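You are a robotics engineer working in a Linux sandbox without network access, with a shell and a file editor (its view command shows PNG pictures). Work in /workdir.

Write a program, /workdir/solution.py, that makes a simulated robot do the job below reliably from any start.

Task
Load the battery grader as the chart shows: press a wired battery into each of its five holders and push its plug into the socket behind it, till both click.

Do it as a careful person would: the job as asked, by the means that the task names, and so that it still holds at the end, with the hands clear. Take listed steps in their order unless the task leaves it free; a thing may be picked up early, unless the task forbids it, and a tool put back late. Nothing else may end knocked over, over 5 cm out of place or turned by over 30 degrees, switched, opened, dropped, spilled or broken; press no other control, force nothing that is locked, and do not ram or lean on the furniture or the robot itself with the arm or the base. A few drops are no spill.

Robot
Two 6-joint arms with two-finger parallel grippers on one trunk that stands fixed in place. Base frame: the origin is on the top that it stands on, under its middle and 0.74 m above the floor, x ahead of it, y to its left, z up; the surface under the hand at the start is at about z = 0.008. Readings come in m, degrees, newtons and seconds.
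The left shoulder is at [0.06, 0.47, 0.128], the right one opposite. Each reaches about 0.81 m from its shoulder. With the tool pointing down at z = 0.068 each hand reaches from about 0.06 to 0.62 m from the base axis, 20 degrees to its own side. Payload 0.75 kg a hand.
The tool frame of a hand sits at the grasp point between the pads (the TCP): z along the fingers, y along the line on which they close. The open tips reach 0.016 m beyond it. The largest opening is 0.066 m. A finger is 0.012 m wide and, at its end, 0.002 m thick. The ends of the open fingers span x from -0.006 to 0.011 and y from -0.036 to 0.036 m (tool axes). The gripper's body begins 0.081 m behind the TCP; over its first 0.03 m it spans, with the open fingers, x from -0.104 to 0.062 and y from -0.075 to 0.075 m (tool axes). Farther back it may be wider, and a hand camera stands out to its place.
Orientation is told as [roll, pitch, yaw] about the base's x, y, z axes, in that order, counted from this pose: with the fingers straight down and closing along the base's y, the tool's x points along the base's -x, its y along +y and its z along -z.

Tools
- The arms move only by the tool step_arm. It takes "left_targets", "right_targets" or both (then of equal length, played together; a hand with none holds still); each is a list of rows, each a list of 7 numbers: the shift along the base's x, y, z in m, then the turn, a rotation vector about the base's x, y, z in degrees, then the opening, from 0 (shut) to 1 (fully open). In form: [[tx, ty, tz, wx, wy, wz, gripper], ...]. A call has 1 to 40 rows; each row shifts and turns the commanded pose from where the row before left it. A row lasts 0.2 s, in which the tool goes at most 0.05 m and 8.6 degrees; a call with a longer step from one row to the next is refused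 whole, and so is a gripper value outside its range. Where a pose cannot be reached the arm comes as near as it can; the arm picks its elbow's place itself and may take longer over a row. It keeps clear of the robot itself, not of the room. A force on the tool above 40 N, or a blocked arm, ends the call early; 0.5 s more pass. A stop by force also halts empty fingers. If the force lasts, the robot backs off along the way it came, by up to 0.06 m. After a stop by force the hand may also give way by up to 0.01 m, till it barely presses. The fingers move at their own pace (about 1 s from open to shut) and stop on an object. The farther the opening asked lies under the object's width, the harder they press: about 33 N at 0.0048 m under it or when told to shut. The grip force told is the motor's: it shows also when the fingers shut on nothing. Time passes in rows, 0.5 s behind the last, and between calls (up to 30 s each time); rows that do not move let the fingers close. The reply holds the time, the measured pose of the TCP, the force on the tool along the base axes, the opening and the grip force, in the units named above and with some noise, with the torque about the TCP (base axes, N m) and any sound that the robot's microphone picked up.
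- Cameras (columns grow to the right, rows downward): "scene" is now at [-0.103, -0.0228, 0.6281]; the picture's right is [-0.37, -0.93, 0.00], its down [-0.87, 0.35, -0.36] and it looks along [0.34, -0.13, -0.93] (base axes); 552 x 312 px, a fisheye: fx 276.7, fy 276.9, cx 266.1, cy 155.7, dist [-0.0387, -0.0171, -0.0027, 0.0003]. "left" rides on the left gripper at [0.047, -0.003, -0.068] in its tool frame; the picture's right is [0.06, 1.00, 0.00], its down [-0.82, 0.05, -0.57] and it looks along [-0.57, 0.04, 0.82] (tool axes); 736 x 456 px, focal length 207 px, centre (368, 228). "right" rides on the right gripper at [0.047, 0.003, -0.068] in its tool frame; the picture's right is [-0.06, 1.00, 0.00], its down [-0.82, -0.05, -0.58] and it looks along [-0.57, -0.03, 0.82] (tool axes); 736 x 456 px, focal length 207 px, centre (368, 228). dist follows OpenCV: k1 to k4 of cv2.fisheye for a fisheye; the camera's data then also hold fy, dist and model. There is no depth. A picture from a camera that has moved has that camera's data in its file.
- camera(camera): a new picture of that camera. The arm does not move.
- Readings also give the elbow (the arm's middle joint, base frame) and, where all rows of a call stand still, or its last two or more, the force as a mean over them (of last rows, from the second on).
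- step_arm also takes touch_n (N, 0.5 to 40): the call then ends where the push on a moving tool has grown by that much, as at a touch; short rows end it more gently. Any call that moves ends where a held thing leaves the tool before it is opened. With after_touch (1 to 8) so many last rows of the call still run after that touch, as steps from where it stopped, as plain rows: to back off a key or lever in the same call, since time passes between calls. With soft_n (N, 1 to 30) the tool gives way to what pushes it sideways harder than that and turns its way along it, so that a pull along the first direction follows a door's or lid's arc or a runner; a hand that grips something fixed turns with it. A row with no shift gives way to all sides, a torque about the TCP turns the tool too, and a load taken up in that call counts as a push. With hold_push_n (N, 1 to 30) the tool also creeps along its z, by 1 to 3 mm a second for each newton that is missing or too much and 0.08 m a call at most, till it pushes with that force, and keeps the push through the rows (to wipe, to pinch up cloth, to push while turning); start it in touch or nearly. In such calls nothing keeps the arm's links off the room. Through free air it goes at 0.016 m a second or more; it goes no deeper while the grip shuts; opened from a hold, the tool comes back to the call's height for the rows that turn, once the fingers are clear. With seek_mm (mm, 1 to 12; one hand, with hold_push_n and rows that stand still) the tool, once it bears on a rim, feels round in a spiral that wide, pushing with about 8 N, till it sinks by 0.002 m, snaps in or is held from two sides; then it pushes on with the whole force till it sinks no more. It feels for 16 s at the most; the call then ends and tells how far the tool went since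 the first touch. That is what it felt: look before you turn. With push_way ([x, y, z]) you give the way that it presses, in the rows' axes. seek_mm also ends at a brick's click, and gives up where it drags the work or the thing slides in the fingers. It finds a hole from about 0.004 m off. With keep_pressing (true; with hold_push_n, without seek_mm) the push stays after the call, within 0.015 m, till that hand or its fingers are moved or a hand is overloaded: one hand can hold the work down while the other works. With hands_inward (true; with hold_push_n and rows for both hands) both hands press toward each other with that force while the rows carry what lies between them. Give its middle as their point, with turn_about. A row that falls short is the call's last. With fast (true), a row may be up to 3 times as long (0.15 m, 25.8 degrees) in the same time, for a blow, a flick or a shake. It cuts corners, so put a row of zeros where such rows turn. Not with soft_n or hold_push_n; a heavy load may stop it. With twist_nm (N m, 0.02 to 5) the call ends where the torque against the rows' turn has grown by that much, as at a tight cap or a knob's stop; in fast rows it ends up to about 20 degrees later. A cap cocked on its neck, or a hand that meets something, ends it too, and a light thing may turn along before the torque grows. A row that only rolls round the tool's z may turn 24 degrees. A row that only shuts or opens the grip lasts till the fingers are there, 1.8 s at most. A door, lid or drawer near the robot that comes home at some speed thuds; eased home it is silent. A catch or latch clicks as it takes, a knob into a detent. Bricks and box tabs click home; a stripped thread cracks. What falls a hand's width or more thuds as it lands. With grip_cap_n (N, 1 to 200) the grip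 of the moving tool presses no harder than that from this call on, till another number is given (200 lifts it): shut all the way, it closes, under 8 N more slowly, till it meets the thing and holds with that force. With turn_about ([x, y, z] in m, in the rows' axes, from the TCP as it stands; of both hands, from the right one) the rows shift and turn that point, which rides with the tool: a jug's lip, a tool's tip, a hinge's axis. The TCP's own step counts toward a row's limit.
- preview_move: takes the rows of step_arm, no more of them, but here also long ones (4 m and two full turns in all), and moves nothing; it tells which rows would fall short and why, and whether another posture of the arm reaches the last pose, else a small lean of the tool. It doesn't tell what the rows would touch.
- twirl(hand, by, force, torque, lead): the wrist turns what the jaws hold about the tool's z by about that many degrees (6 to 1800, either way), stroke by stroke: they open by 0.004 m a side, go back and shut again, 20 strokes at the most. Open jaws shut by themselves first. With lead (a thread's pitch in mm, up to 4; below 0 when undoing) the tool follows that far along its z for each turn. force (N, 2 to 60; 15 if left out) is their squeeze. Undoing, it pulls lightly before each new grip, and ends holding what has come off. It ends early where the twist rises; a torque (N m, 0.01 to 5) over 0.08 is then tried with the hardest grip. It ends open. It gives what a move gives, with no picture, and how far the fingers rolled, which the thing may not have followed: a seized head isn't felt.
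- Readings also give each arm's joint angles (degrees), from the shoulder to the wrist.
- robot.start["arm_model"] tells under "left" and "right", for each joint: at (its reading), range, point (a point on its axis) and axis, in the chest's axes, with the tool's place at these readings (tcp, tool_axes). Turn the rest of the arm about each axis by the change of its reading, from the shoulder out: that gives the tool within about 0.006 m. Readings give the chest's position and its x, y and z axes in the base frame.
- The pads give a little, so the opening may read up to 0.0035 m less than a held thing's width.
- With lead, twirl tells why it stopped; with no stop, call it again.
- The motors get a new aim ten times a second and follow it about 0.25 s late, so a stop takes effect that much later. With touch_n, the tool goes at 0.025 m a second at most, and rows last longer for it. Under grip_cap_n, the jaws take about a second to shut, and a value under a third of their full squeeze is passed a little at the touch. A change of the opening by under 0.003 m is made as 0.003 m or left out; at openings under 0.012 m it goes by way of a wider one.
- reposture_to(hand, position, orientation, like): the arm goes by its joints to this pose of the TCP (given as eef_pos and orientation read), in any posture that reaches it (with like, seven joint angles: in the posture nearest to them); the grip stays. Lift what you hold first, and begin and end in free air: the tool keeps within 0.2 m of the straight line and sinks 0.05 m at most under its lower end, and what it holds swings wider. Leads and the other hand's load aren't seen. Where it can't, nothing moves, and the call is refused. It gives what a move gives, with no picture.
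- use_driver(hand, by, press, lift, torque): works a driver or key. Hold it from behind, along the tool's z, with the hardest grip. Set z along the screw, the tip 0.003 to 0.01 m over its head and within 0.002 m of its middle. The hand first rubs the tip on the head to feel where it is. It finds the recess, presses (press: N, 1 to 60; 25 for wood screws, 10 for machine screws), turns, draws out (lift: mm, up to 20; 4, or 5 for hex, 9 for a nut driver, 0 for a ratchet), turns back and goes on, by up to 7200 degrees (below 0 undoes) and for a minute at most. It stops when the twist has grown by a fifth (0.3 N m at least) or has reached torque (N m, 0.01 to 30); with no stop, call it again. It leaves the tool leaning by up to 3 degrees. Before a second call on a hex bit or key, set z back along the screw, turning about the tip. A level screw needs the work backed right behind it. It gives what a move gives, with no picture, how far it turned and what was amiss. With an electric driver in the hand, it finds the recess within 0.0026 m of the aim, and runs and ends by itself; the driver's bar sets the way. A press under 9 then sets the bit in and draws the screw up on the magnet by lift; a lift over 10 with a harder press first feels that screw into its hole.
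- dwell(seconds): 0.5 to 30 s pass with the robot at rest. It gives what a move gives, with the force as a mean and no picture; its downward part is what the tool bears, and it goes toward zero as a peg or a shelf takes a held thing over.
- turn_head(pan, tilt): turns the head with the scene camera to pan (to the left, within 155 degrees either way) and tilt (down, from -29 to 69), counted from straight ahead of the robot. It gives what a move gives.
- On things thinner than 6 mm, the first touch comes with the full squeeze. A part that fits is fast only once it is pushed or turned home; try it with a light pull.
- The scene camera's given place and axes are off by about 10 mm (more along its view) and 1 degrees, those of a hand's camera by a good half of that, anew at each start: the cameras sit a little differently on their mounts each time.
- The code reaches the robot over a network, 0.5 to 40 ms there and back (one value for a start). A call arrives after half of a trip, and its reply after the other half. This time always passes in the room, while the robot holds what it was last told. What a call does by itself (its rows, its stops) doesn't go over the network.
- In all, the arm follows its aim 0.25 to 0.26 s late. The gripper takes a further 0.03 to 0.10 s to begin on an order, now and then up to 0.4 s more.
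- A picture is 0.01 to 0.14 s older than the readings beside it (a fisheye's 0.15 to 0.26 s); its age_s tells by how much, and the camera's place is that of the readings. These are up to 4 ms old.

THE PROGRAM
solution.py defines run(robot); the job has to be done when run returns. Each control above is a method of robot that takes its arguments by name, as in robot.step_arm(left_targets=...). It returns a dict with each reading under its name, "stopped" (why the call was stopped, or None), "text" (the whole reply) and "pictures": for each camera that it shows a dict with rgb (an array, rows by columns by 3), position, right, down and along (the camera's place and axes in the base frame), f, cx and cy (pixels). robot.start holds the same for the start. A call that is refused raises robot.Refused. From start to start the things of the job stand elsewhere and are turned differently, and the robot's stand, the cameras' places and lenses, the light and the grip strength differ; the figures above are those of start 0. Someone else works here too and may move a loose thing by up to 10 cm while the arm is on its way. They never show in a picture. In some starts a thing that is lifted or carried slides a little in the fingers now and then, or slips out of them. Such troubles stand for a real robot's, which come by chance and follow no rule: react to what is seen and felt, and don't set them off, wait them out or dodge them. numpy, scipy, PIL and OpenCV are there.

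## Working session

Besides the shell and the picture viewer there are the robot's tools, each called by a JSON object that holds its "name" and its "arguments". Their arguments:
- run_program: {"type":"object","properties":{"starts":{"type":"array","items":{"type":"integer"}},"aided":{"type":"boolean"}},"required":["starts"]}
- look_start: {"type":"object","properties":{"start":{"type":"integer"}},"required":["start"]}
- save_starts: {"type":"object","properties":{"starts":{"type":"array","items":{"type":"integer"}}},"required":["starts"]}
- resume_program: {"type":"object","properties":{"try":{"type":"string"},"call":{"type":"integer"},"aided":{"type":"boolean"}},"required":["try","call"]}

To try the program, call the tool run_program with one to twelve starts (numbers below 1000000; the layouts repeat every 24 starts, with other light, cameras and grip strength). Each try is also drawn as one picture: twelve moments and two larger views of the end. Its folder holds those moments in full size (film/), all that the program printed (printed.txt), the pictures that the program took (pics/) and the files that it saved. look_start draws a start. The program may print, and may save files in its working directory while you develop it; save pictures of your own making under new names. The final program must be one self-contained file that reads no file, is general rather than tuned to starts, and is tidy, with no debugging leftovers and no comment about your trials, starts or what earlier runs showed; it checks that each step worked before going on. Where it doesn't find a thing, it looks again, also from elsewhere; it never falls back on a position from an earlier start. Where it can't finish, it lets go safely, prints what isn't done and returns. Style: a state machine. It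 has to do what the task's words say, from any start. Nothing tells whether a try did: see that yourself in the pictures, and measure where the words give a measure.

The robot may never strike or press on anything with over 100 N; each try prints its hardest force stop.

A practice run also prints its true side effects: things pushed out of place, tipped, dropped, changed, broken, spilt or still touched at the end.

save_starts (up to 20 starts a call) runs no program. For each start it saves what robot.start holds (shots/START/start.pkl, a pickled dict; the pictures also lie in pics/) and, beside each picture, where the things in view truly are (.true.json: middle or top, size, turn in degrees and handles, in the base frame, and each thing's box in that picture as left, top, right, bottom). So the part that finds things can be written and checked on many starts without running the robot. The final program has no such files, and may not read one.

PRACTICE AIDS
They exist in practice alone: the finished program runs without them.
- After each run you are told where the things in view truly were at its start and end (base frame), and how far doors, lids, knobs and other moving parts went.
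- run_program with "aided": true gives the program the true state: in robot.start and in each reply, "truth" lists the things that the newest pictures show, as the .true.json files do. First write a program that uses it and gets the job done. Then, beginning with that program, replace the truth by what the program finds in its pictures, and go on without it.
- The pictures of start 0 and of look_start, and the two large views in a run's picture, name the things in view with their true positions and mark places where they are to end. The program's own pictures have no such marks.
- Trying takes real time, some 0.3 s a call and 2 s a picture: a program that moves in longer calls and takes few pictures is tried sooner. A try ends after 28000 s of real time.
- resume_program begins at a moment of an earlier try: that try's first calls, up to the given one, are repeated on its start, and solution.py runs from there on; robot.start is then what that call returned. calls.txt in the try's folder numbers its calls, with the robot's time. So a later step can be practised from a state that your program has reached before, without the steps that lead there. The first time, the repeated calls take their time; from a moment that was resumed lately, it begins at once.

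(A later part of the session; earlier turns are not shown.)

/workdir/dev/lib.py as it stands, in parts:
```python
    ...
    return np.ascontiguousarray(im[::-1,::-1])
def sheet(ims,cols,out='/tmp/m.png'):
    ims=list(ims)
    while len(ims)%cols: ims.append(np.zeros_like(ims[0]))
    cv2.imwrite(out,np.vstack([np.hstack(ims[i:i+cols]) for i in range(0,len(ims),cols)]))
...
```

{"name": "run_program", "arguments": {"starts": [1,2,7,12]}}

```text
start 1: the program ran to its end; ended at 684 s after 654 calls; force stops 0; side effects: none; picture: runs/036_start1/film.png
truly, at the start (base frame, m): red battery lead middle [0.389, 0.429, 0.003]; wired battery middle [0.289, 0.429, 0.009], turned -94.0 degrees; white lead plug middle [0.468, 0.416, 0.004], turned -94.0 degrees; red battery lead middle [0.316, 0.286, 0.003]; wired battery middle [0.22, 0.314, 0.009], turned -101.0 degrees; white lead plug middle [0.396, 0.279, 0.004], turned -101.0 degrees; red battery lead middle [0.411, 0.225, 0.003]; wired battery middle [0.312, 0.21, 0.009], turned -86.0 degrees; white lead plug middle [0.491, 0.223, 0.004], turned -86.0 degrees; red battery lead middle [0.284, -0.231, 0.008]; wired battery middle [0.274, -0.221, 0.009], turned 53.0 degrees; white lead plug middle [0.359, -0.251, 0.004], turned -95.0 degrees; red battery lead middle [0.306, -0.394, 0.003]; wired battery middle [0.22, -0.444, 0.009], turned -65.0 degrees; white lead plug middle [0.382, -0.368, 0.004], turned -65.0 degrees; loading chart middle [0.656, -0.015, 0.133], turned -89.0 degrees
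truly, at the end (base frame, m): red battery lead middle [0.402, 0.118, 0.02]; wired battery middle [0.33, 0.102, 0.021], turned -90.0 degrees; white lead plug middle [0.45, 0.102, 0.034], turned -89.0 degrees; red battery lead middle [0.403, 0.019, 0.021]; wired battery middle [0.329, 0.036, 0.021], turned -90.0 degrees; white lead plug middle [0.45, 0.036, 0.034], turned -90.0 degrees; red battery lead middle [0.401, -0.012, 0.021]; wired battery middle [0.329, -0.03, 0.021], turned -90.0 degrees; white lead plug middle [0.45, -0.03, 0.034], turned -90.0 degrees; red battery lead middle [0.385, -0.15, 0.027]; wired battery middle [0.33, -0.162, 0.021], turned -90.0 degrees; white lead plug middle [0.45, -0.162, 0.034], turned -90.0 degrees; red battery lead middle [0.403, -0.08, 0.02]; wired battery middle [0.329, -0.096, 0.021], turned -90.0 degrees; white lead plug middle [0.45, -0.096, 0.034], turned -90.0 degrees
SETBACK 319 4 FIND_PLUG: the plug is out of reach
seated [0, 1, 2, 3, 4] plugged {0, 1, 2, 3, 4}

start 2: the program ran to its end; ended at 702 s after 734 calls; force stops 0; side effects: none; picture: runs/036_start2/film.png
truly, at the start (base frame, m): red battery lead middle [0.308, 0.378, 0.003]; wired battery middle [0.208, 0.382, 0.009], turned -96.0 degrees; white lead plug middle [0.387, 0.362, 0.004], turned -96.0 degrees; red battery lead middle [0.3, 0.28, 0.003]; wired battery middle [0.207, 0.317, 0.009], turned -106.0 degrees; white lead plug middle [0.379, 0.267, 0.004], turned -106.0 degrees; red battery lead middle [0.369, 0.23, 0.003]; wired battery middle [0.27, 0.245, 0.009], turned -103.0 degrees; white lead plug middle [0.445, 0.203, 0.004], turned -103.0 degrees; red battery lead middle [0.284, -0.257, 0.006]; wired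 battery middle [0.229, -0.251, 0.009], turned -8.0 degrees; white lead plug middle [0.348, -0.302, 0.004], turned -80.0 degrees; red battery lead middle [0.435, -0.415, 0.003]; wired battery middle [0.336, -0.43, 0.009], turned -86.0 degrees; white lead plug middle [0.515, -0.419, 0.004], turned -86.0 degrees; loading chart middle [0.669, -0.025, 0.133], turned -89.0 degrees
truly, at the end (base frame, m): red battery lead middle [0.401, 0.118, 0.021]; wired battery middle [0.329, 0.102, 0.021], turned -90.0 degrees; white lead plug middle [0.45, 0.102, 0.034], turned -90.0 degrees; red battery lead middle [0.404, 0.02, 0.021]; wired battery middle [0.33, 0.036, 0.021], turned -90.0 degrees; white lead plug middle [0.45, 0.036, 0.034], turned -90.0 degrees; red battery lead middle [0.4, -0.012, 0.021]; wired battery middle [0.329, -0.03, 0.021], turned -90.0 degrees; red battery lead middle [0.343, -0.223, 0.015]; wired battery middle [0.329, -0.162, 0.021], turned -90.0 degrees; white lead plug middle [0.348, -0.295, 0.005], turned -119.0 degrees; red battery lead middle [0.402, -0.079, 0.02]; wired battery middle [0.329, -0.096, 0.021], turned -90.0 degrees
SETBACK 319 4 FIND_PLUG: there is no room for the fingers at the plug
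SETBACK 359 4 FIND_PLUG: there is no room for the fingers at the plug
SETBACK 632 4 FIND_PLUG: there is no room for the fingers at the plug
SETBACK 718 4 FIND_PLUG: the plug is not in sight
SETBACK 730 4 FIND_PLUG: there is no room for the fingers at the plug
seated [0, 1, 2, 3, 4] plugged {0, 1, 2, 3}

start 7: the program ran to its end; ended at 641 s after 595 calls; force stops 0; side effects: none; picture: runs/036_start7/film.png
truly, at the start (base frame, m): red battery lead middle [0.309, 0.29, 0.003]; wired battery middle [0.209, 0.295, 0.009], turned -97.0 degrees; white lead plug middle [0.387, 0.273, 0.004], turned -97.0 degrees; wired battery middle [0.019, 0.219, 0.009], turned -95.0 degrees; red battery lead middle [0.17, 0.16, 0.003]; wired battery middle [0.069, 0.159, 0.009], turned -94.0 degrees; white lead plug middle [0.248, 0.146, 0.004], turned -94.0 degrees; red battery lead middle [0.128, -0.301, 0.003]; wired battery middle [0.123, -0.273, 0.009], turned 95.0 degrees; white lead plug middle [0.208, -0.302, 0.004], turned -79.0 degrees; red battery lead middle [0.327, -0.385, 0.003]; wired battery middle [0.228, -0.4, 0.009], turned -86.0 degrees; white lead plug middle [0.407, -0.389, 0.004], turned -86.0 degrees; loading chart middle [0.506, -0.09, 0.133], turned -91.0 degrees
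truly, at the end (base frame, m): red battery lead middle [0.251, 0.068, 0.021]; wired battery middle [0.179, 0.052, 0.022], turned -90.0 degrees; white lead plug middle [0.3, 0.052, 0.034], turned -89.0 degrees; red battery lead middle [0.252, -0.031, 0.021]; wired battery middle [0.179, -0.014, 0.022], turned -90.0 degrees; red battery lead middle [0.252, -0.062, 0.022]; wired battery middle [0.181, -0.08, 0.021], turned -90.0 degrees; white lead plug middle [0.3, -0.08, 0.034], turned -90.0 degrees; red battery lead middle [0.24, -0.196, 0.023]; wired battery middle [0.179, -0.212, 0.021], turned -90.0 degrees; white lead plug middle [0.3, -0.212, 0.034], turned -91.0 degrees; red battery lead middle [0.252, -0.129, 0.02]; wired battery middle [0.179, -0.146, 0.021], turned -90.0 degrees; white lead plug middle [0.3, -0.146, 0.034], turned -90.0 degrees; lanyard box middle [0.55, 0.66, 0.038], turned -92.0 degrees; name badge box middle [0.55, 0.735, 0.03], turned -88.0 degrees
seated [0, 1, 2, 3, 4] plugged {0, 1, 2, 3, 4}

start 12: the program ran to its end; ended at 984 s after 1020 calls; force stops 2, the hardest at 44 N; side effects: none; picture: runs/036_start12/film.png
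truly, at the start (base frame, m): red battery lead middle [0.242, 0.383, 0.003]; wired battery middle [0.15, 0.343, 0.009], turned -70.0 degrees; white lead plug middle [0.319, 0.404, 0.004], turned -70.0 degrees; red battery lead middle [0.366, 0.315, 0.003]; wired battery middle [0.267, 0.325, 0.009], turned -90.0 degrees; white lead plug middle [0.446, 0.324, 0.004], turned -90.0 degrees; red battery lead middle [0.417, 0.21, 0.003]; wired battery middle [0.318, 0.196, 0.009], turned -86.0 degrees; white lead plug middle [0.497, 0.207, 0.004], turned -86.0 degrees; red battery lead middle [0.286, -0.234, 0.004]; wired battery middle [0.274, -0.222, 0.01], turned 45.0 degrees; white lead plug middle [0.356, -0.257, 0.004], turned -63.0 degrees; red battery lead middle [0.294, -0.392, 0.003]; wired battery middle [0.205, -0.438, 0.009], turned -68.0 degrees; white lead plug middle [0.371, -0.371, 0.004], turned -68.0 degrees; loading chart middle [0.66, -0.034, 0.133], turned -90.0 degrees
truly, at the end (base frame, m): red battery lead middle [0.401, -0.013, 0.021]; wired battery middle [0.329, -0.03, 0.022], turned -90.0 degrees; red battery lead middle [0.403, 0.085, 0.02]; wired battery middle [0.33, 0.102, 0.021], turned -90.0 degrees; white lead plug middle [0.45, 0.102, 0.034], turned -90.0 degrees; red battery lead middle [0.4, 0.054, 0.022]; wired battery middle [0.329, 0.036, 0.021], turned -90.0 degrees; white lead plug middle [0.45, 0.036, 0.034], turned -90.0 degrees; red battery lead middle [0.382, -0.17, 0.035]; wired battery middle [0.329, -0.162, 0.024], turned -89.0 degrees; red battery lead middle [0.402, -0.079, 0.02]; wired battery middle [0.329, -0.096, 0.021], turned -90.0 degrees
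SETBACK 160 2 PRESS_CELL: the battery did not click into its holder
SETBACK 280 3 PICK_CELL: the battery or its holder is out of reach
SETBACK 408 2 PICK_CELL: the battery or its holder is out of reach
SETBACK 446 2 FETCH: the battery is caught
SETBACK 567 4 CARRY_PLUG: the way to the socket is blocked
SETBACK 591 4 FIND_PLUG: the plug is out of reach
SETBACK 866 4 FIND_PLUG: the plug is out of reach
SETBACK 918 4 CARRY_PLUG: the way to the socket is blocked
seated [0, 1, 2, 3, 4] plugged {0, 1, 2, 3, 4}
```

```bash
cd /workdir && awk '/^FIND_PLUG 2[0-9][0-9]|^FIND_PLUG 30/,/^PICK_PLUG/' runs/036_start2/log.txt | cut -c1-200 | head -40; echo ----; awk '/^FIND_PLUG/{f=1} f' runs/036_start1/log.txt | cut -c1-220 | head -50
```

```text
FIND_PLUG 282 right 4
    lead 3 -0.1 0 [-0.023 -0.009  0.033]
    lead 6 0.31 0 [ 0.001 -0.096 -0.009]
    plug 6 [   3.4 -219.6   11.9] [-84.7   4.  -99. ] 12
    lead 9 0.47 0 [ 0.006 -0.13  -0.018]
    plug 9 [   7.2 -250.    -2.5] [-113.8  -14.1   -8.1] 19
    lead 12 0.52 0 [ 0.005 -0.127 -0.016]
    plug 12 [   6.5 -258.7    2.7] [-31.2  15.5  16.9] 193
FIND_PLUG: there is no room for the fingers at the plug
    right tip [   6.4 -222.4  111.6] rot [ 0.  -5.   0.6] F [2.3 1.7 0. ] w 0.0659 g 0.1 n 319
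PLAN 322 right 4
FIND_PLUG 322 right 4
    lead 3 -0.12 0 [-0.024 -0.011  0.036]
    lead 6 0.25 0 [ 0.002 -0.12  -0.015]
    plug 6 [   3.6 -254.1    8.8] [-80.5  55.1 -42.6] 59
    lead 9 0.49 0 [ 0.006 -0.13  -0.018]
    plug 9 [   5.4 -249.2    1.3] [-114.9   -5.7   -7.9] 17
    lead 12 0.53 0 [ 0.005 -0.127 -0.017]
    plug 12 [   7.4 -259.2    1.6] [-30.4  -6.1  14.2] 324
FIND_PLUG: there is no room for the fingers at the plug
    right tip [   8.2 -223.   114.6] rot [ 0.3 -5.3  0.2] F [ 2.6  1.3 -0.2] w 0.0659 g 0.0 n 359
PLAN 362 right 4
FIND_PLUG 362 right 4
    lead 3 0.67 0 [0.147 0.004 0.057]
    plug 3 [148.7 137.1  76.2] [  4.1 -29.3   3. ] 178
PICK_PLUG 372 left 0
----
FIND_PLUG 290 right 4
    lead 3 -0.45 0 [-0.018  0.009 -0.073]
    lead 6 0.48 0 [-0.075 -0.013 -0.011]
    plug 6 [ -75.4 -144.9    8.5] [-141.5    1.2   -1.1] 0
    lead 9 0.43 0 [-0.072 -0.011 -0.012]
    plug 9 [ -75.9 -144.8    7.4] [-148.    12.4  -10.5] 217
FIND_PLUG: the plug is out of reach
    right tip [-135.2 -119.7  118.5] rot [ -4.2 -20.3 -21.5] F [ 0.4 -2.1 -0.9] w 0.0655 g 0.1 n 319
PLAN 321 right 4
FIND_PLUG 321 right 4
    lead 3 -0.6 0 [ 0.001  0.008 -0.084]
    lead 6 0.49 0 [-0.076 -0.013 -0.013]
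    plug 6 [ -76.9 -144.9    6.4] [-144.3    9.8   -0.8] 0
    lead 9 0.43 0 [-0.073 -0.013 -0.011]
    plug 9 [ -75.6 -145.     7.2] [-148.5   10.6   -8.9] 214
PICK_PLUG 348 right 4
    pregrasp [ -76.3 -144.8    8. ] [-148.3    6.8   -6.1] 87 [ 4.   0.  12.6] [180.  30. 180.]
    pregrasp [ -76.2 -145.5    7.6] [-151.     6.7   -4.6] 76 [ 4.   0.  12.6] [180.  30. 180.]
CARRY_PLUG 358 right 4
    held plug [ 0.2 -0.3 -1. ] [ 0.2 -0.6 -0. ] [19, 19, 12, 19, 19] at [-30.2  -1.6   4.6] [ 1.2 -0.5  1.7]
TOUCH_PANEL 361 right 4
    held plug [ 0.4  0.  -0.2] [0.  0.8 0.1] [19, 19, 20, 20, 19] at [-9.9  0.5  4.6] [ 0.5  1.  -0.1]
    touch [ 2.8996  0.0243 -1.3867]
    0:(-8.0 0.7 -0.1|4) 0:(-8.0 0.7 -0.4|4) 0:(-8.0 0.7 -0.4|3) 0:(-8.0 0.7 -0.4|3) 1:(-8.0 0.7 -0.4|7) 2:(-8.0 0.7 -0.4|7) 3:(-8.0 0.6 -0.5|7)
PUSH_PLUG 395 right 4
   [414] ['heard: snap']
    0:(-7.3 0.2 0.2|4) 0:(-7.0 0.5 0.2|5) 1:(-6.6 0.9 0.1|8) 3:(-6.6 0.9 0.1|11) 6:(-6.5 0.8 0.1|13) 10:(-6.5 0.6 0.1|18) 13:(-5.6 -0.2 0.2|19) 16:(-5.3 -0.5 0.2|26) 19:(-5.2 -0.6 0.2|27) 22:(-0.0 -0.5 0.3|26)
PLAN 417 right 4
FIND_PLUG 417 right 4
    lead 3 0.57 0 [0.147 0.006 0.058]
    plug 3 [147.9 138.6  78.3] [  2.2 -27.3   1.4] 156
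PICK_PLUG 428 left 0
    pregrasp [148.5 139.3  78.4] [  3.1 -24.3  -0.4] 109 [ 4.   0.  11.1] [180.  30. 180.]
    pregrasp [147.1 138.6  78. ] [  4.6 -24.6  -0.5] 106 [ 4.   0.  11.1] [180.  30. 180.]
CARRY_PLUG 437 left 0
    held plug [0.2 0.4 0.3] [-0.2 -0.4 -0.1] [18, 18, 18, 15, 18] at [-27.5  -0.8   8.7] [-0.5 -0.2 -0.2]
TOUCH_PANEL 439 left 0
    held plug [-0.  0. -0.] [ 0.  -0.2 -0.1] [19, 18, 19, 19, 19] at [-9.8 -1.3  3.1] [-0.3 -0.5 -0.4]
    touch [ 2.8553  0.1186 -1.2793]
    0:(-7.5 -0.5 -0.3|3) 0:(-7.6 -1.6 -0.8|5) 0:(-7.6 -1.6 -0.8|4) 0:(-7.7 -1.5 -0.9|3) 1:(-7.7 -1.6 -1.0|3) 2:(-7.6 -1.5 -1.9|6) 3:(-7.6 -1.6 -1.9|7)
PUSH_PLUG 455 left 0
   [473] ['heard: snap']
    0:(-7.8 -0.6 0.2|2) 0:(-7.1 -1.1 -0.0|3) 1:(-6.9 -1.4 -0.0|7) 3:(-6.9 -1.5 -0.0|9) 6:(-7.0 -1.6 -0.0|14) 10:(-6.9 -1.6 0.1|14) 13:(-5.8 -0.7 0.4|19) 16:(-5.6 -0.7 0.5|22) 19:(-5.6 -0.7 0.4|28) 22:(-0.6 -0.7 0.7|25)
PLAN 476 left 0
FIND_PLUG 476 left 0
    lead 3 0.57 0 [ 0.158 -0.006  0.048]
    plug 3 [151.3  61.2  75.4] [ -2.  -29.1  -1.8] 138
PICK_PLUG 486 left 1
    pregrasp [151.2  62.3  77.1] [ -1.  -32.2  -3.3] 122 [ 4.   0.  11.1] [180.  30. 180.]
    pregrasp [149.6  62.   77.4] [ -2.9 -30.6  -0.8] 124 [ 4.   0.  11.1] [180.  30. 180.]
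```

```bash
cd /workdir && cut -c1-260 runs/036_start12/log.txt | grep -v "^    lead\|^PLAN" | awk '/^CHOOSE/{f=1} f' | head -130
```

```text
CHOOSE 104 left None
    chose [-11.7 225.    7.3] [ 3.3  0.6 -0. ] [ 0.171  0.    -0.007] -> 2 []
PICK_CELL 104 left 2
CARRY_CELL 117 left 2
PRESS_CELL 120 left 2
    held cell [-3.6 -0.1  1.4] [ 0.5 -3.2 -0. ] [41, 45, 39]
    held cell [-0.  -0.   0.1] [-0.1  0.1 -0. ] [43, 35, 36]
    0:(-0.3 0.1 10.3|0) 0:(-0.3 0.1 10.3|1) 3:(-1.2 -0.3 6.9|4) 7:(-1.2 -0.1 6.3|9) 11:(-1.2 -0.1 6.1|11) 15:(-1.5 -0.3 5.3|14) 20:(-2.1 -0.3 3.4|18) 25:(-2.2 -0.5 3.3|30) 34:(-3.2 -0.5 -0.8|31)
    held cell [0.8 0.  3.9] [ 0.6 -4.5 -0. ] [42, 28, 36]
    held cell [-0.  -0.   0.1] [0.  0.3 0. ] [41, 33, 34]
   [158] ['stopped in row 2 (left hand): the force on the tool passed its limit at 44 N (the readings are from after the stop); the commanded pose is now the measured one']
    0:(-0.0 0.3 12.4|0) 0:(-0.0 0.3 12.4|-0) 3:(-0.5 1.3 7.0|2) 7:(-0.8 -0.3 4.9|13) 11:(-0.9 -0.3 3.7|14) 15:(-0.9 -0.4 3.3|20) 20:(-1.1 -0.5 3.1|28) 25:(-1.1 -0.4 3.3|27)
PRESS_CELL: the battery did not click into its holder
    left tip [ 5.3 -4.8 48.1] rot [-0.5 -7.1 -1.1] F [-1.7  1.7 -1.7] w 0.0173 g 33.6 n 160
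SURVEY 167 left 2
INSPECT 170 left 2
    cell [-16.5 259.6   5.5] [-1.   0.7  0. ] [ 0.71 -0.82]
CHOOSE 185 left 2
    chose [-16.5 259.6   5.5] [-1.   0.7  0. ] [ 0.171  0.012 -0.006] -> 1 []
PICK_CELL 185 left 1
CARRY_CELL 197 left 1
PRESS_CELL 200 left 1
    held cell [-3.4 -0.1  0. ] [ 0.5 -1.3 -0. ] [38, 48, 42]
    held cell [-0. -0.  0.] [-0.1  0.1 -0. ] [47, 41, 40]
   [225] ['heard: snap']
    0:(0.5 0.2 11.4|-0) 0:(0.5 0.2 11.1|-1) 3:(0.1 1.0 9.6|1) 7:(-1.3 0.1 7.6|5) 11:(-2.1 0.1 4.5|7) 15:(-2.4 0.0 1.8|12) 20:(-2.3 -0.2 0.8|20)
SURVEY 228 left 1
INSPECT 232 left 1
CHOOSE 232 left 1
    chose [-63.3 353.6   6.8] [-0.3  1.2 -0. ] [ 0.172  0.001 -0.006] -> 0 []
PICK_CELL 232 left 0
CARRY_CELL 244 left 0
PRESS_CELL 247 left 0
    held cell [-2.2 -0.1  1. ] [-0.1 -2.7  0. ] [38, 45, 37]
    held cell [-0. -0.  0.] [-0.  0. -0.] [43, 35, 35]
   [269] ['heard: snap']
    0:(0.3 1.0 9.6|0) 0:(0.2 0.1 9.1|0) 3:(0.2 -0.1 7.6|6) 7:(0.1 -0.0 4.9|9) 11:(-0.8 0.0 1.0|13)
SURVEY 272 left 0
INSPECT 276 left 0
CHOOSE 276 left 0
    chose [-182.3  372.6    5.3] [20.3 -1.1 -0. ] [ 0.173 -0.001 -0.012] -> 3 []
PICK_CELL 276 left 3
   preview left hand would fall short: row 7 (row 7: the arm would meet the robot's body; short by 0.047 m and 1.0 degrees; another posture of the arm reaches th
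   preview left hand would fall short: row 9, 10 (row 9: the arm would meet the robot's body; short by 0.055 m and 2.0 degrees; another posture of the arm reache
   preview left hand would fall short: row 6 (row 6: the arm would meet the robot's body; short by 0.045 m and 0.0 degrees; another posture of the arm reaches th
   preview left hand would fall short: row 6 (row 6: the arm would meet the robot's body; short by 0.042 m and 0.0 degrees; another posture of the arm reaches th
PICK_CELL: the battery or its holder is out of reach
    left tip [-43.1 497.3 203.5] rot [-1.1 -0.1  0.7] F [ 1.4 -0.7  0.2] w 0.066 g 0.1 n 280
SURVEY 282 left 3
INSPECT 284 left 3
    cell [-178.   371.4    8.6] [20.  -0.7 -0. ] [ 0.63 -0.89]
CHOOSE 299 left 3
    chose [-125.5 -408.1    8.3] [22.2 -1.   0. ] [ 0.171 -0.002 -0.014] -> 3 []
PICK_CELL 301 right 3
   preview right hand would fall short: row 6 (row 6: the arm would meet the robot's body; short by 0.031 m and 0.0 degrees; another posture of the arm reaches t
   preview right hand would fall short: row 7 (row 7: the arm would meet the robot's body; short by 0.045 m and 1.0 degrees; another posture of the arm reaches t
   preview right hand would fall short: row 6 (row 6: the arm would meet the robot's body; short by 0.016 m and 0.0 degrees; another posture of the arm reaches t
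CARRY_CELL 314 right 3
PRESS_CELL 317 right 3
    held cell [-0.2 -0.1  0.4] [-0.1  0.7 -0. ] [51, 33, 51]
    held cell [ 0.  -0.  -0.1] [-0.  0. -0.] [52, 32, 51]
    0:(-0.0 -0.3 10.8|0) 0:(-0.1 0.5 10.8|0) 3:(-1.3 -0.8 9.3|1) 7:(-3.1 0.1 7.2|3) 11:(-3.4 0.1 5.8|9) 15:(-3.4 0.3 5.5|15) 20:(-4.1 0.1 2.2|17) 25:(-4.1 0.1 2.1|28) 34:(-4.2 0.3 1.2|32)
    held cell [ 1.2 -0.1  0.5] [-0.   6.2 -0. ] [50, 39, 29]
    held cell [0.2 0.1 0.8] [-0.2  2.6 -0. ] [48, 48, 48]
   [361] ['heard: snap']
    0:(0.1 -0.4 10.3|0) 0:(0.2 0.3 9.4|0) 3:(-0.2 0.3 7.0|4) 7:(-1.0 0.2 2.9|8) 11:(-1.0 0.3 -0.2|14)
SURVEY 364 right 3
INSPECT 368 right 3
CHOOSE 368 right 3
    chose [ -56.  -191.8    9.5] [134.5  -3.6  -0.1] [-0.082 -0.021 -0.003] -> 4 []
PICK_CELL 368 right 4
CARRY_CELL 378 right 4
PRESS_CELL 381 right 4
    held cell [-3.9 -0.1  1. ] [ 0.6 -3.  -0. ] [48, 50, 48]
    held cell [-0.  0. -0.] [0.1 0.1 0. ] [50, 51, 48]
   [397] ['heard: snap']
    0:(-0.0 0.4 10.7|0) 0:(0.1 0.1 9.4|1) 3:(-0.4 0.1 7.7|6) 7:(-0.6 0.2 4.9|9) 11:(-1.0 0.1 2.7|14) 15:(-1.2 0.3 1.4|22)
SURVEY 400 right 4
INSPECT 404 right 4
CHOOSE 404 right 4
    chose [-178.   371.4    8.6] [20.  -0.7 -0. ] [ 0.17   0.001 -0.011] -> 2 []
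PICK_CELL 404 left 2
   preview left hand would fall short: row 7 (row 7: the arm would meet the robot's body; short by 0.045 m and 1.0 degrees; another posture of the arm reaches th
   preview left hand would fall short: row 9, 10 (row 9: the arm would meet the robot's body; short by 0.053 m and 2.0 degrees; another posture of the arm reache
   preview left hand would fall short: row 6 (row 6: the arm would meet the robot's body; short by 0.041 m and 0.0 degrees; another posture of the arm reaches th
   preview left hand would fall short: row 6 (row 6: the arm would meet the robot's body; short by 0.037 m and 0.0 degrees; another posture of the arm reaches th
PICK_CELL: the battery or its holder is out of reach
    left tip [-46.3 493.1 198.1] rot [-0.9  1.8 -0.1] F [-1.6  0.1 -0.8] w 0.066 g 0.0 n 408
SURVEY 410 left 2
INSPECT 412 left 2
    cell [-179.   372.2    6.9] [20.  -0.9 -0. ] [ 0.62 -0.85]
CHOOSE 427 left 2
    chose [-179.   372.2    6.9] [20.  -0.9 -0. ] [ 0.17  -0.001 -0.011] -> 2 []
FETCH 427 left 2
    pregrasp [-21.6 428.3   3. ] [20.3 -0.1  1.7] 110 [ 4.   0.  15.6] [180.  30. 180.]
    pregrasp [-21.3 428.1   0.5] [21.2 -5.4  2.6] 72 [ 4.   0.  15.6] [180.  30. 180.]
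FETCH: the battery is caught
    left tip [105.1 358.5   1. ] rot [  8.8 -35.6  18.5] F [-7.1  2.2 16.3] w 0.0108 g 33.0 n 446
SURVEY 450 left 2
INSPECT 453 left 2
    cell [-68.8 374.1   6.4] [-12.5   0.9  -0. ] [ 0.66 -0.68]
CHOOSE 468 left 2
    chose [-68.8 374.1   6.4] [-12.5   0.9  -0. ] [ 0.168  0.02  -0.001] -> 2 []
PICK_CELL 468 left 2
CARRY_CELL 480 left 2
PRESS_CELL 483 left 2
    held cell [-2.5 -0.1  0.4] [ 0.4 -2.9 -0. ] [37, 44, 36]
    held cell [-0. -0.  0.] [-0.1  0.1 -0. ] [48, 38, 42]
   [505] ['stopped in row 2 (left hand): the force on the tool passed its limit at 40 N (the readings are from after the stop); the commanded pose is now the measured one']
    0:(-0.6 0.3 10.7|-1) 0:(-0.6 0.3 10.7|-1) 3:(-1.6 0.1 9.4|-1) 7:(-1.7 0.0 8.8|2) 11:(-2.7 -0.1 6.2|8) 15:(-2.5 -0.3 5.5|16) 20:(-1.8 -0.1 2.4|16) 25:(-1.9 -0.2 2.1|24)
    held cell [0.3 0.  1.4] [0.4 4.8 0. ] [42, 35, 33]
    held cell [-0.1 -0.   0.3] [0.1 0.6 0. ] [44, 35, 35]
   [524] ['heard: snap']
    0:(-0.4 -0.4 8.0|6) 0:(-0.4 -0.4 7.9|6) 3:(-0.3 -0.3 6.9|8) 7:(-1.0 -0.3 4.1|4) 11:(-1.8 -0.2 1.4|10)
FIND_PLUG 527 left 2
    plug 6 [ -69.  -186.3    1.7] [-114.5   26.2    0.1] 0
    plug 9 [ -67.2 -185.9    7.5] [-93.3   0.4  15. ] 180
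PICK_PLUG 556 right 4
    pregrasp [ -67.6 -184.9    6.6] [-91.4   3.9   8.9] 86 [ 4.   0.  12.6] [180.  30. 180.]
    pregrasp [ -67.8 -185.3    6.1] [-91.9   4.9   5.7] 85 [ 4.   0.  12.6] [180.  30. 180.]
CARRY_PLUG 566 right 4
CARRY_PLUG: the way to the socket is blocked
    right tip [  59.8 -128.9   19.4] rot [ -2.  -25.4   1.8] F [-28.  -12.1  13.5] w 0.011 g 33.0 n 567
   [569] ['stopped in row 10 (right hand): the held thing left the tool; the commanded pose is now the measured one']
FIND_PLUG 572 right 4
    plug 6 [ -12.8 -132.7   62. ] [172.1 -32.5 -69.7] 110
FIND_PLUG: the plug is out of reach
    right tip [ 48.9 -91.9 110.5] rot [-0.1 -4.7  0.6] F [2.2 3.2 0.3] w 0.066 g 0.0 n 591
FIND_PLUG 594 right 4
    plug 3 [150.5 126.2  75.9] [ -3.1 -30.6   2.2] 166
```

```bash
cd /workdir && ls runs/036_start12/pics | wc -l; ls runs/036_start12/pics | sed -n '1,400p' | grep png | tr '\n' ' ' | cut -c1-1500; echo; sed -n '120,135p;378,400p' runs/036_start12/calls.txt | cut -c1-120; cut -c1-260 runs/036_start12/log.txt | grep -v "^    lead\|^PLAN" | awk '/^FIND_PLUG 8[0-9][0-9]/{f=1} f' | head -60
```

```text
382
000_left.png 000_right.png 000_scene.png 005_scene.png 007_left.png 010_left.png 012_left.png 014_left.png 020_right.png 022_right.png 024_right.png 027_right.png 032_scene.png 035_right.png 038_right.png 042_right.png 045_right.png 048_right.png 052_right.png 055_right.png 058_right.png 061_right.png 065_right.png 071_left.png 074_left.png 077_left.png 080_left.png 084_left.png 087_left.png 090_left.png 094_left.png 097_left.png 1002_right.png 1005_right.png 1009_right.png 100_left.png 1012_right.png 1015_right.png 1018_right.png 1021_right.png 1024_right.png 1027_right.png 1030_right.png 1037_right.png 1053_right.png 105_left.png 108_left.png 111_left.png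 114_left.png 118_left.png 123_left.png 125_left.png 139_left.png 141_left.png 162_left.png 165_left.png 195_scene.png 198_left.png 201_left.png 204_left.png 207_left.png 211_left.png 215_left.png 218_left.png 229_left.png 231_left.png 262_scene.png 265_left.png 268_left.png 279_left.png 281_left.png 309_scene.png 317_scene.png 320_left.png 323_left.png 326_left.png 329_left.png 332_left.png 341_right.png 343_right.png 353_right.png 355_right.png 381_right.png 383_right.png 405_scene.png 408_right.png 410_right.png 420_right.png 422_right.png 443_scene.png 451_scene.png 454_left.png 457_left.png 460_left.png 463_left.png 466_left.png 469_left.png 472_left.png 475_left.png 478_left.png 481_left.png 493_scene.png 496_left.png 499_left.png 502_left.png 505_left.png 508_left.png 512_left.png 516_left.png 525_left.png 527_left.p

120 106.5 s step_arm
121 106.5 s camera
122 107.4 s step_arm
123 107.4 s camera
124 108.4 s step_arm
125 109.3 s step_arm
126 110.2 s step_arm
127 111.1 s step_arm
128 112.0 s step_arm
129 113.0 s step_arm
130 113.9 s step_arm
131 114.8 s step_arm
132 115.7 s step_arm
133 116.6 s step_arm
134 117.5 s step_arm
135 118.5 s step_arm
378 371.8 s step_arm
379 376.0 s step_arm
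380 381.1 s step_arm
381 385.1 s step_arm
382 385.1 s camera
383 386.0 s step_arm
384 386.0 s camera
385 387.0 s step_arm
386 387.9 s step_arm
387 388.8 s step_arm
388 389.7 s step_arm
389 390.6 s step_arm
390 391.6 s step_arm
391 392.5 s step_arm
392 393.4 s step_arm
393 394.3 s step_arm
394 395.2 s step_arm
395 396.1 s step_arm
396 397.1 s step_arm
397 398.0 s step_arm
398 399.3 s step_arm
399 400.2 s step_arm
400 401.5 s step_arm
FIND_PLUG 829 right 2
    plug 6 [ -16.9 -137.    59. ] [165.5 -44.1 -21.7] 64
    plug 9 [ -36.3 -133.    60.6] [  3.2 -65.6  84.9] -29
    plug 12 [  17.1 -118.9   26.7] [ 38.   23.5 -36.2] 111
FIND_PLUG: the plug is out of reach
    right tip [-34.  -92.9 110.6] rot [ 0.  -5.3 -0. ] F [2.5 3.1 0.6] w 0.066 g 0.1 n 866
FIND_PLUG 869 right 4
    plug 6 [ -31.9 -133.    65.5] [159.9 -56.5  -5. ] 0
    plug 9 [   7.5 -121.3   30.1] [ 20.8  41.8 -26. ] -8
    plug 12 [  16.7 -118.6   26.8] [ 37.7  21.4 -37.2] 188
PICK_PLUG 906 right 4
    pregrasp [  16.7 -118.6   27.1] [ 39.6  19.5 -33.2] 64 [ 2.   0.  14.1] [180.  30. 180.]
    pregrasp [  15.9 -118.4   28.8] [ 39.6  21.4 -35.3] 83 [ 2.   0.  14.1] [180.  30. 180.]
CARRY_PLUG 917 right 4
CARRY_PLUG: the way to the socket is blocked
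    right tip [  52.8 -124.6   25.9] rot [ -1.8 -27.4   1.5] F [-28.8 -10.5   9.2] w 0.0108 g 32.9 n 918
FIND_PLUG 923 right 4
    plug 9 [ -31.8 -128.6   61.6] [ -7.3 -73.5  96.3] 37
    plug 15 [ 107.2 -126.2   62.5] [ 24.7  -2.2 -13.6] 118
PICK_PLUG 971 right 4
    pregrasp [ 107.3 -125.5   61.7] [ 22.4  -4.5 -18.3] 66 [ 4.   0.  11.1] [180.  30. 180.]
    pregrasp [ 108.3 -125.8   61.9] [ 25.5  -6.8 -22.7] 46 [ 4.   0.  11.1] [180.  30. 180.]
CARRY_PLUG 981 right 4
    held plug [-0.  -0.1 -0.7] [ 0.1  2.6 -0. ] [19, 20, 16, 20, 20] at [-26.2  -2.7   8.3] [-0.7  1.8 -1. ]
TOUCH_PANEL 983 right 4
    held plug [ 0.1  0.  -0. ] [ 0.1 -0.1 -0.2] [23, 23, 23, 23, 23] at [-7.5  0.8  5. ] [ 0.4  0.2 -0.5]
    touch [ 0.5013 -0.0329 -0.2495]
    0:(-6.4 -0.3 0.2|2) 0:(-5.3 0.3 0.0|3) 0:(-5.3 0.7 -0.4|4) 0:(-5.3 0.7 -0.4|4) 1:(-5.3 1.2 -0.3|5) 2:(-5.3 1.1 -0.3|7) 3:(-5.3 1.2 -0.3|6)
PUSH_PLUG 1000 right 4
   [1015] ['heard: snap']
    0:(-7.5 0.0 -0.3|4) 0:(-6.8 0.6 -0.4|4) 1:(-6.5 0.8 -0.4|5) 3:(-6.3 1.0 -0.3|8) 6:(-6.1 0.8 -0.3|10) 10:(-5.4 0.1 -0.2|14) 13:(-0.4 -0.3 -0.2|12)
CHECK 1018 right 4
FINISH 1018 right 4
```

View /workdir/runs/036_start12/film.png

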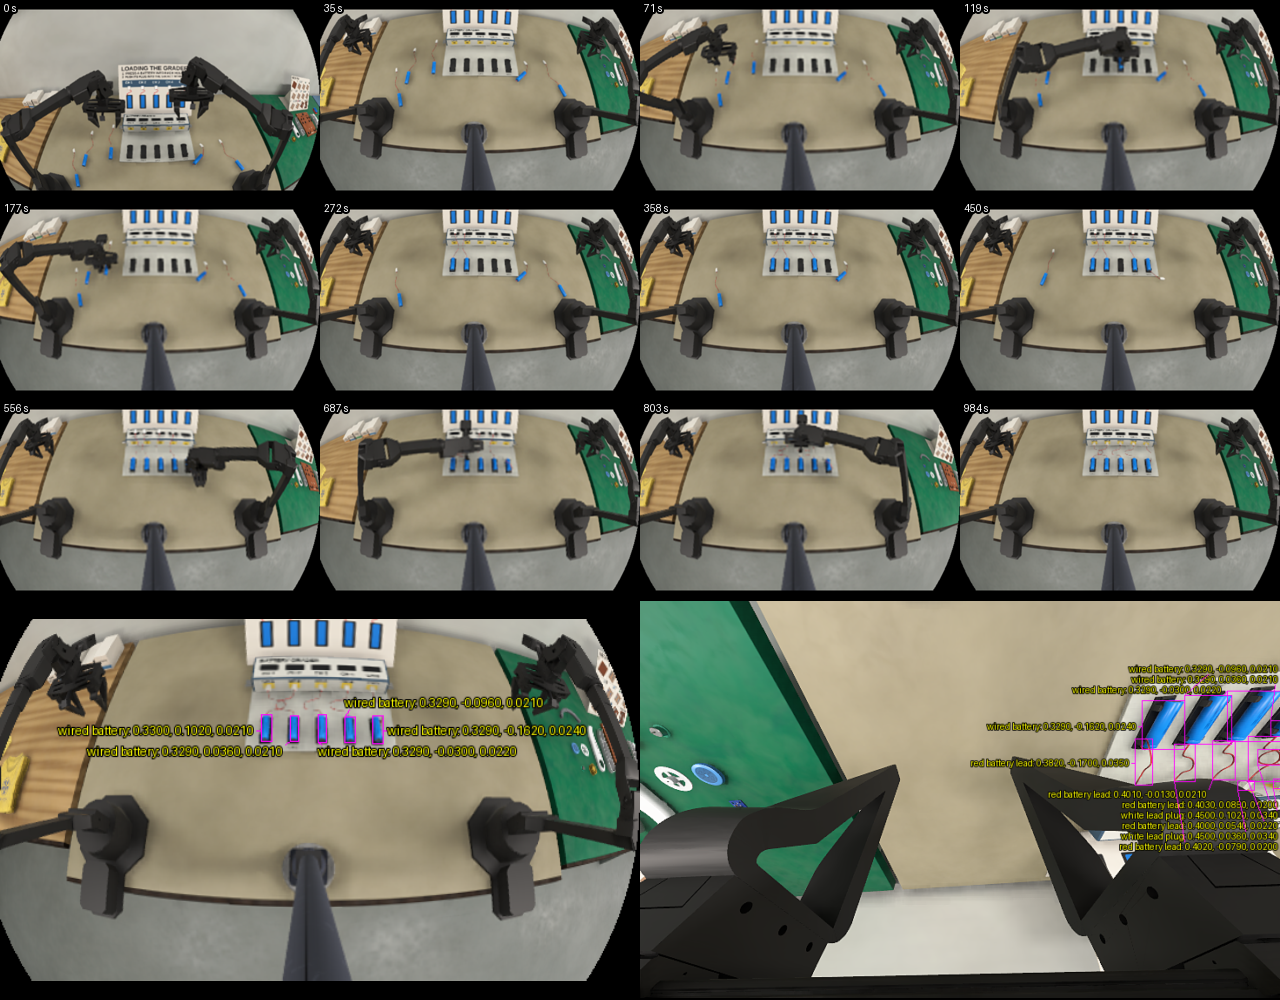

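```bash
cd /workdir && cat > dev/v4.py <<'EOF'
# usage: v4.py run cols x0 y0 x1 y1 scale name... : upright crops of hand pictures
import sys,cv2,numpy as np,glob
run,cols=sys.argv[1],int(sys.argv[2]); x0,y0,x1,y1=map(int,sys.argv[3:7]); sc=float(sys.argv[7]); ims=[]
for n in sys.argv[8:]:
    f=glob.glob(f'/workdir/runs/{run}/pics/{int(n):03d}_*.png')[0]; im=cv2.imread(f)
    if 'scene' not in f: im=im[::-1,::-1]
    im=cv2.resize(np.ascontiguousarray(im[y0:y1,x0:x1]),(int((x1-x0)*sc),int((y1-y0)*sc)),interpolation=cv2.INTER_CUBIC); cv2.putText(im,n,(3,14),0,0.5,(0,255,255)); ims.append(im)
while len(ims)%cols: ims.append(0*ims[0])
cv2.imwrite('/tmp/m.png',np.vstack([np.hstack(ims[i:i+cols]) for i in range(0,len(ims),cols)]))
EOF
ls runs/036_start12/pics | grep png | sort -n | awk -F_ '$1>525' | tr '\n' ' ' | sed 's/.png//g' | cut -c1-1800; python3 dev/v4.py 036_start12 4 208 100 528 456 1.3 123 125 139 141 353 355 381 383 410 420 422 229
```

```text
527_left 550_left 552_left 575_right 578_right 581_right 584_right 587_right 590_right 593_right 596_right 599_right 602_right 605_right 619_right 622_right 625_right 629_right 632_right 635_right 643_left 646_left 649_left 652_left 655_left 659_left 676_left 708_left 711_left 714_left 717_left 719_left 724_left 739_left 765_right 768_right 771_right 774_right 777_right 785_right 801_right 826_right 829_right 832_right 835_right 837_right 841_right 856_right 884_right 887_right 890_right 893_right 896_right 899_right 902_right 905_right 908_right 911_right 914_right 917_right 924_right 927_right 930_right 934_right 937_right 940_right 943_right 946_right 949_right 952_right 955_right 958_right 961_right 965_right 979_right 982_right 985_right 989_right 992_right 995_right 999_right 1002_right 1005_right 1009_right 1012_right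 1015_right 1018_right 1021_right 1024_right 1027_right 1030_right 1037_right 1053_right 
```

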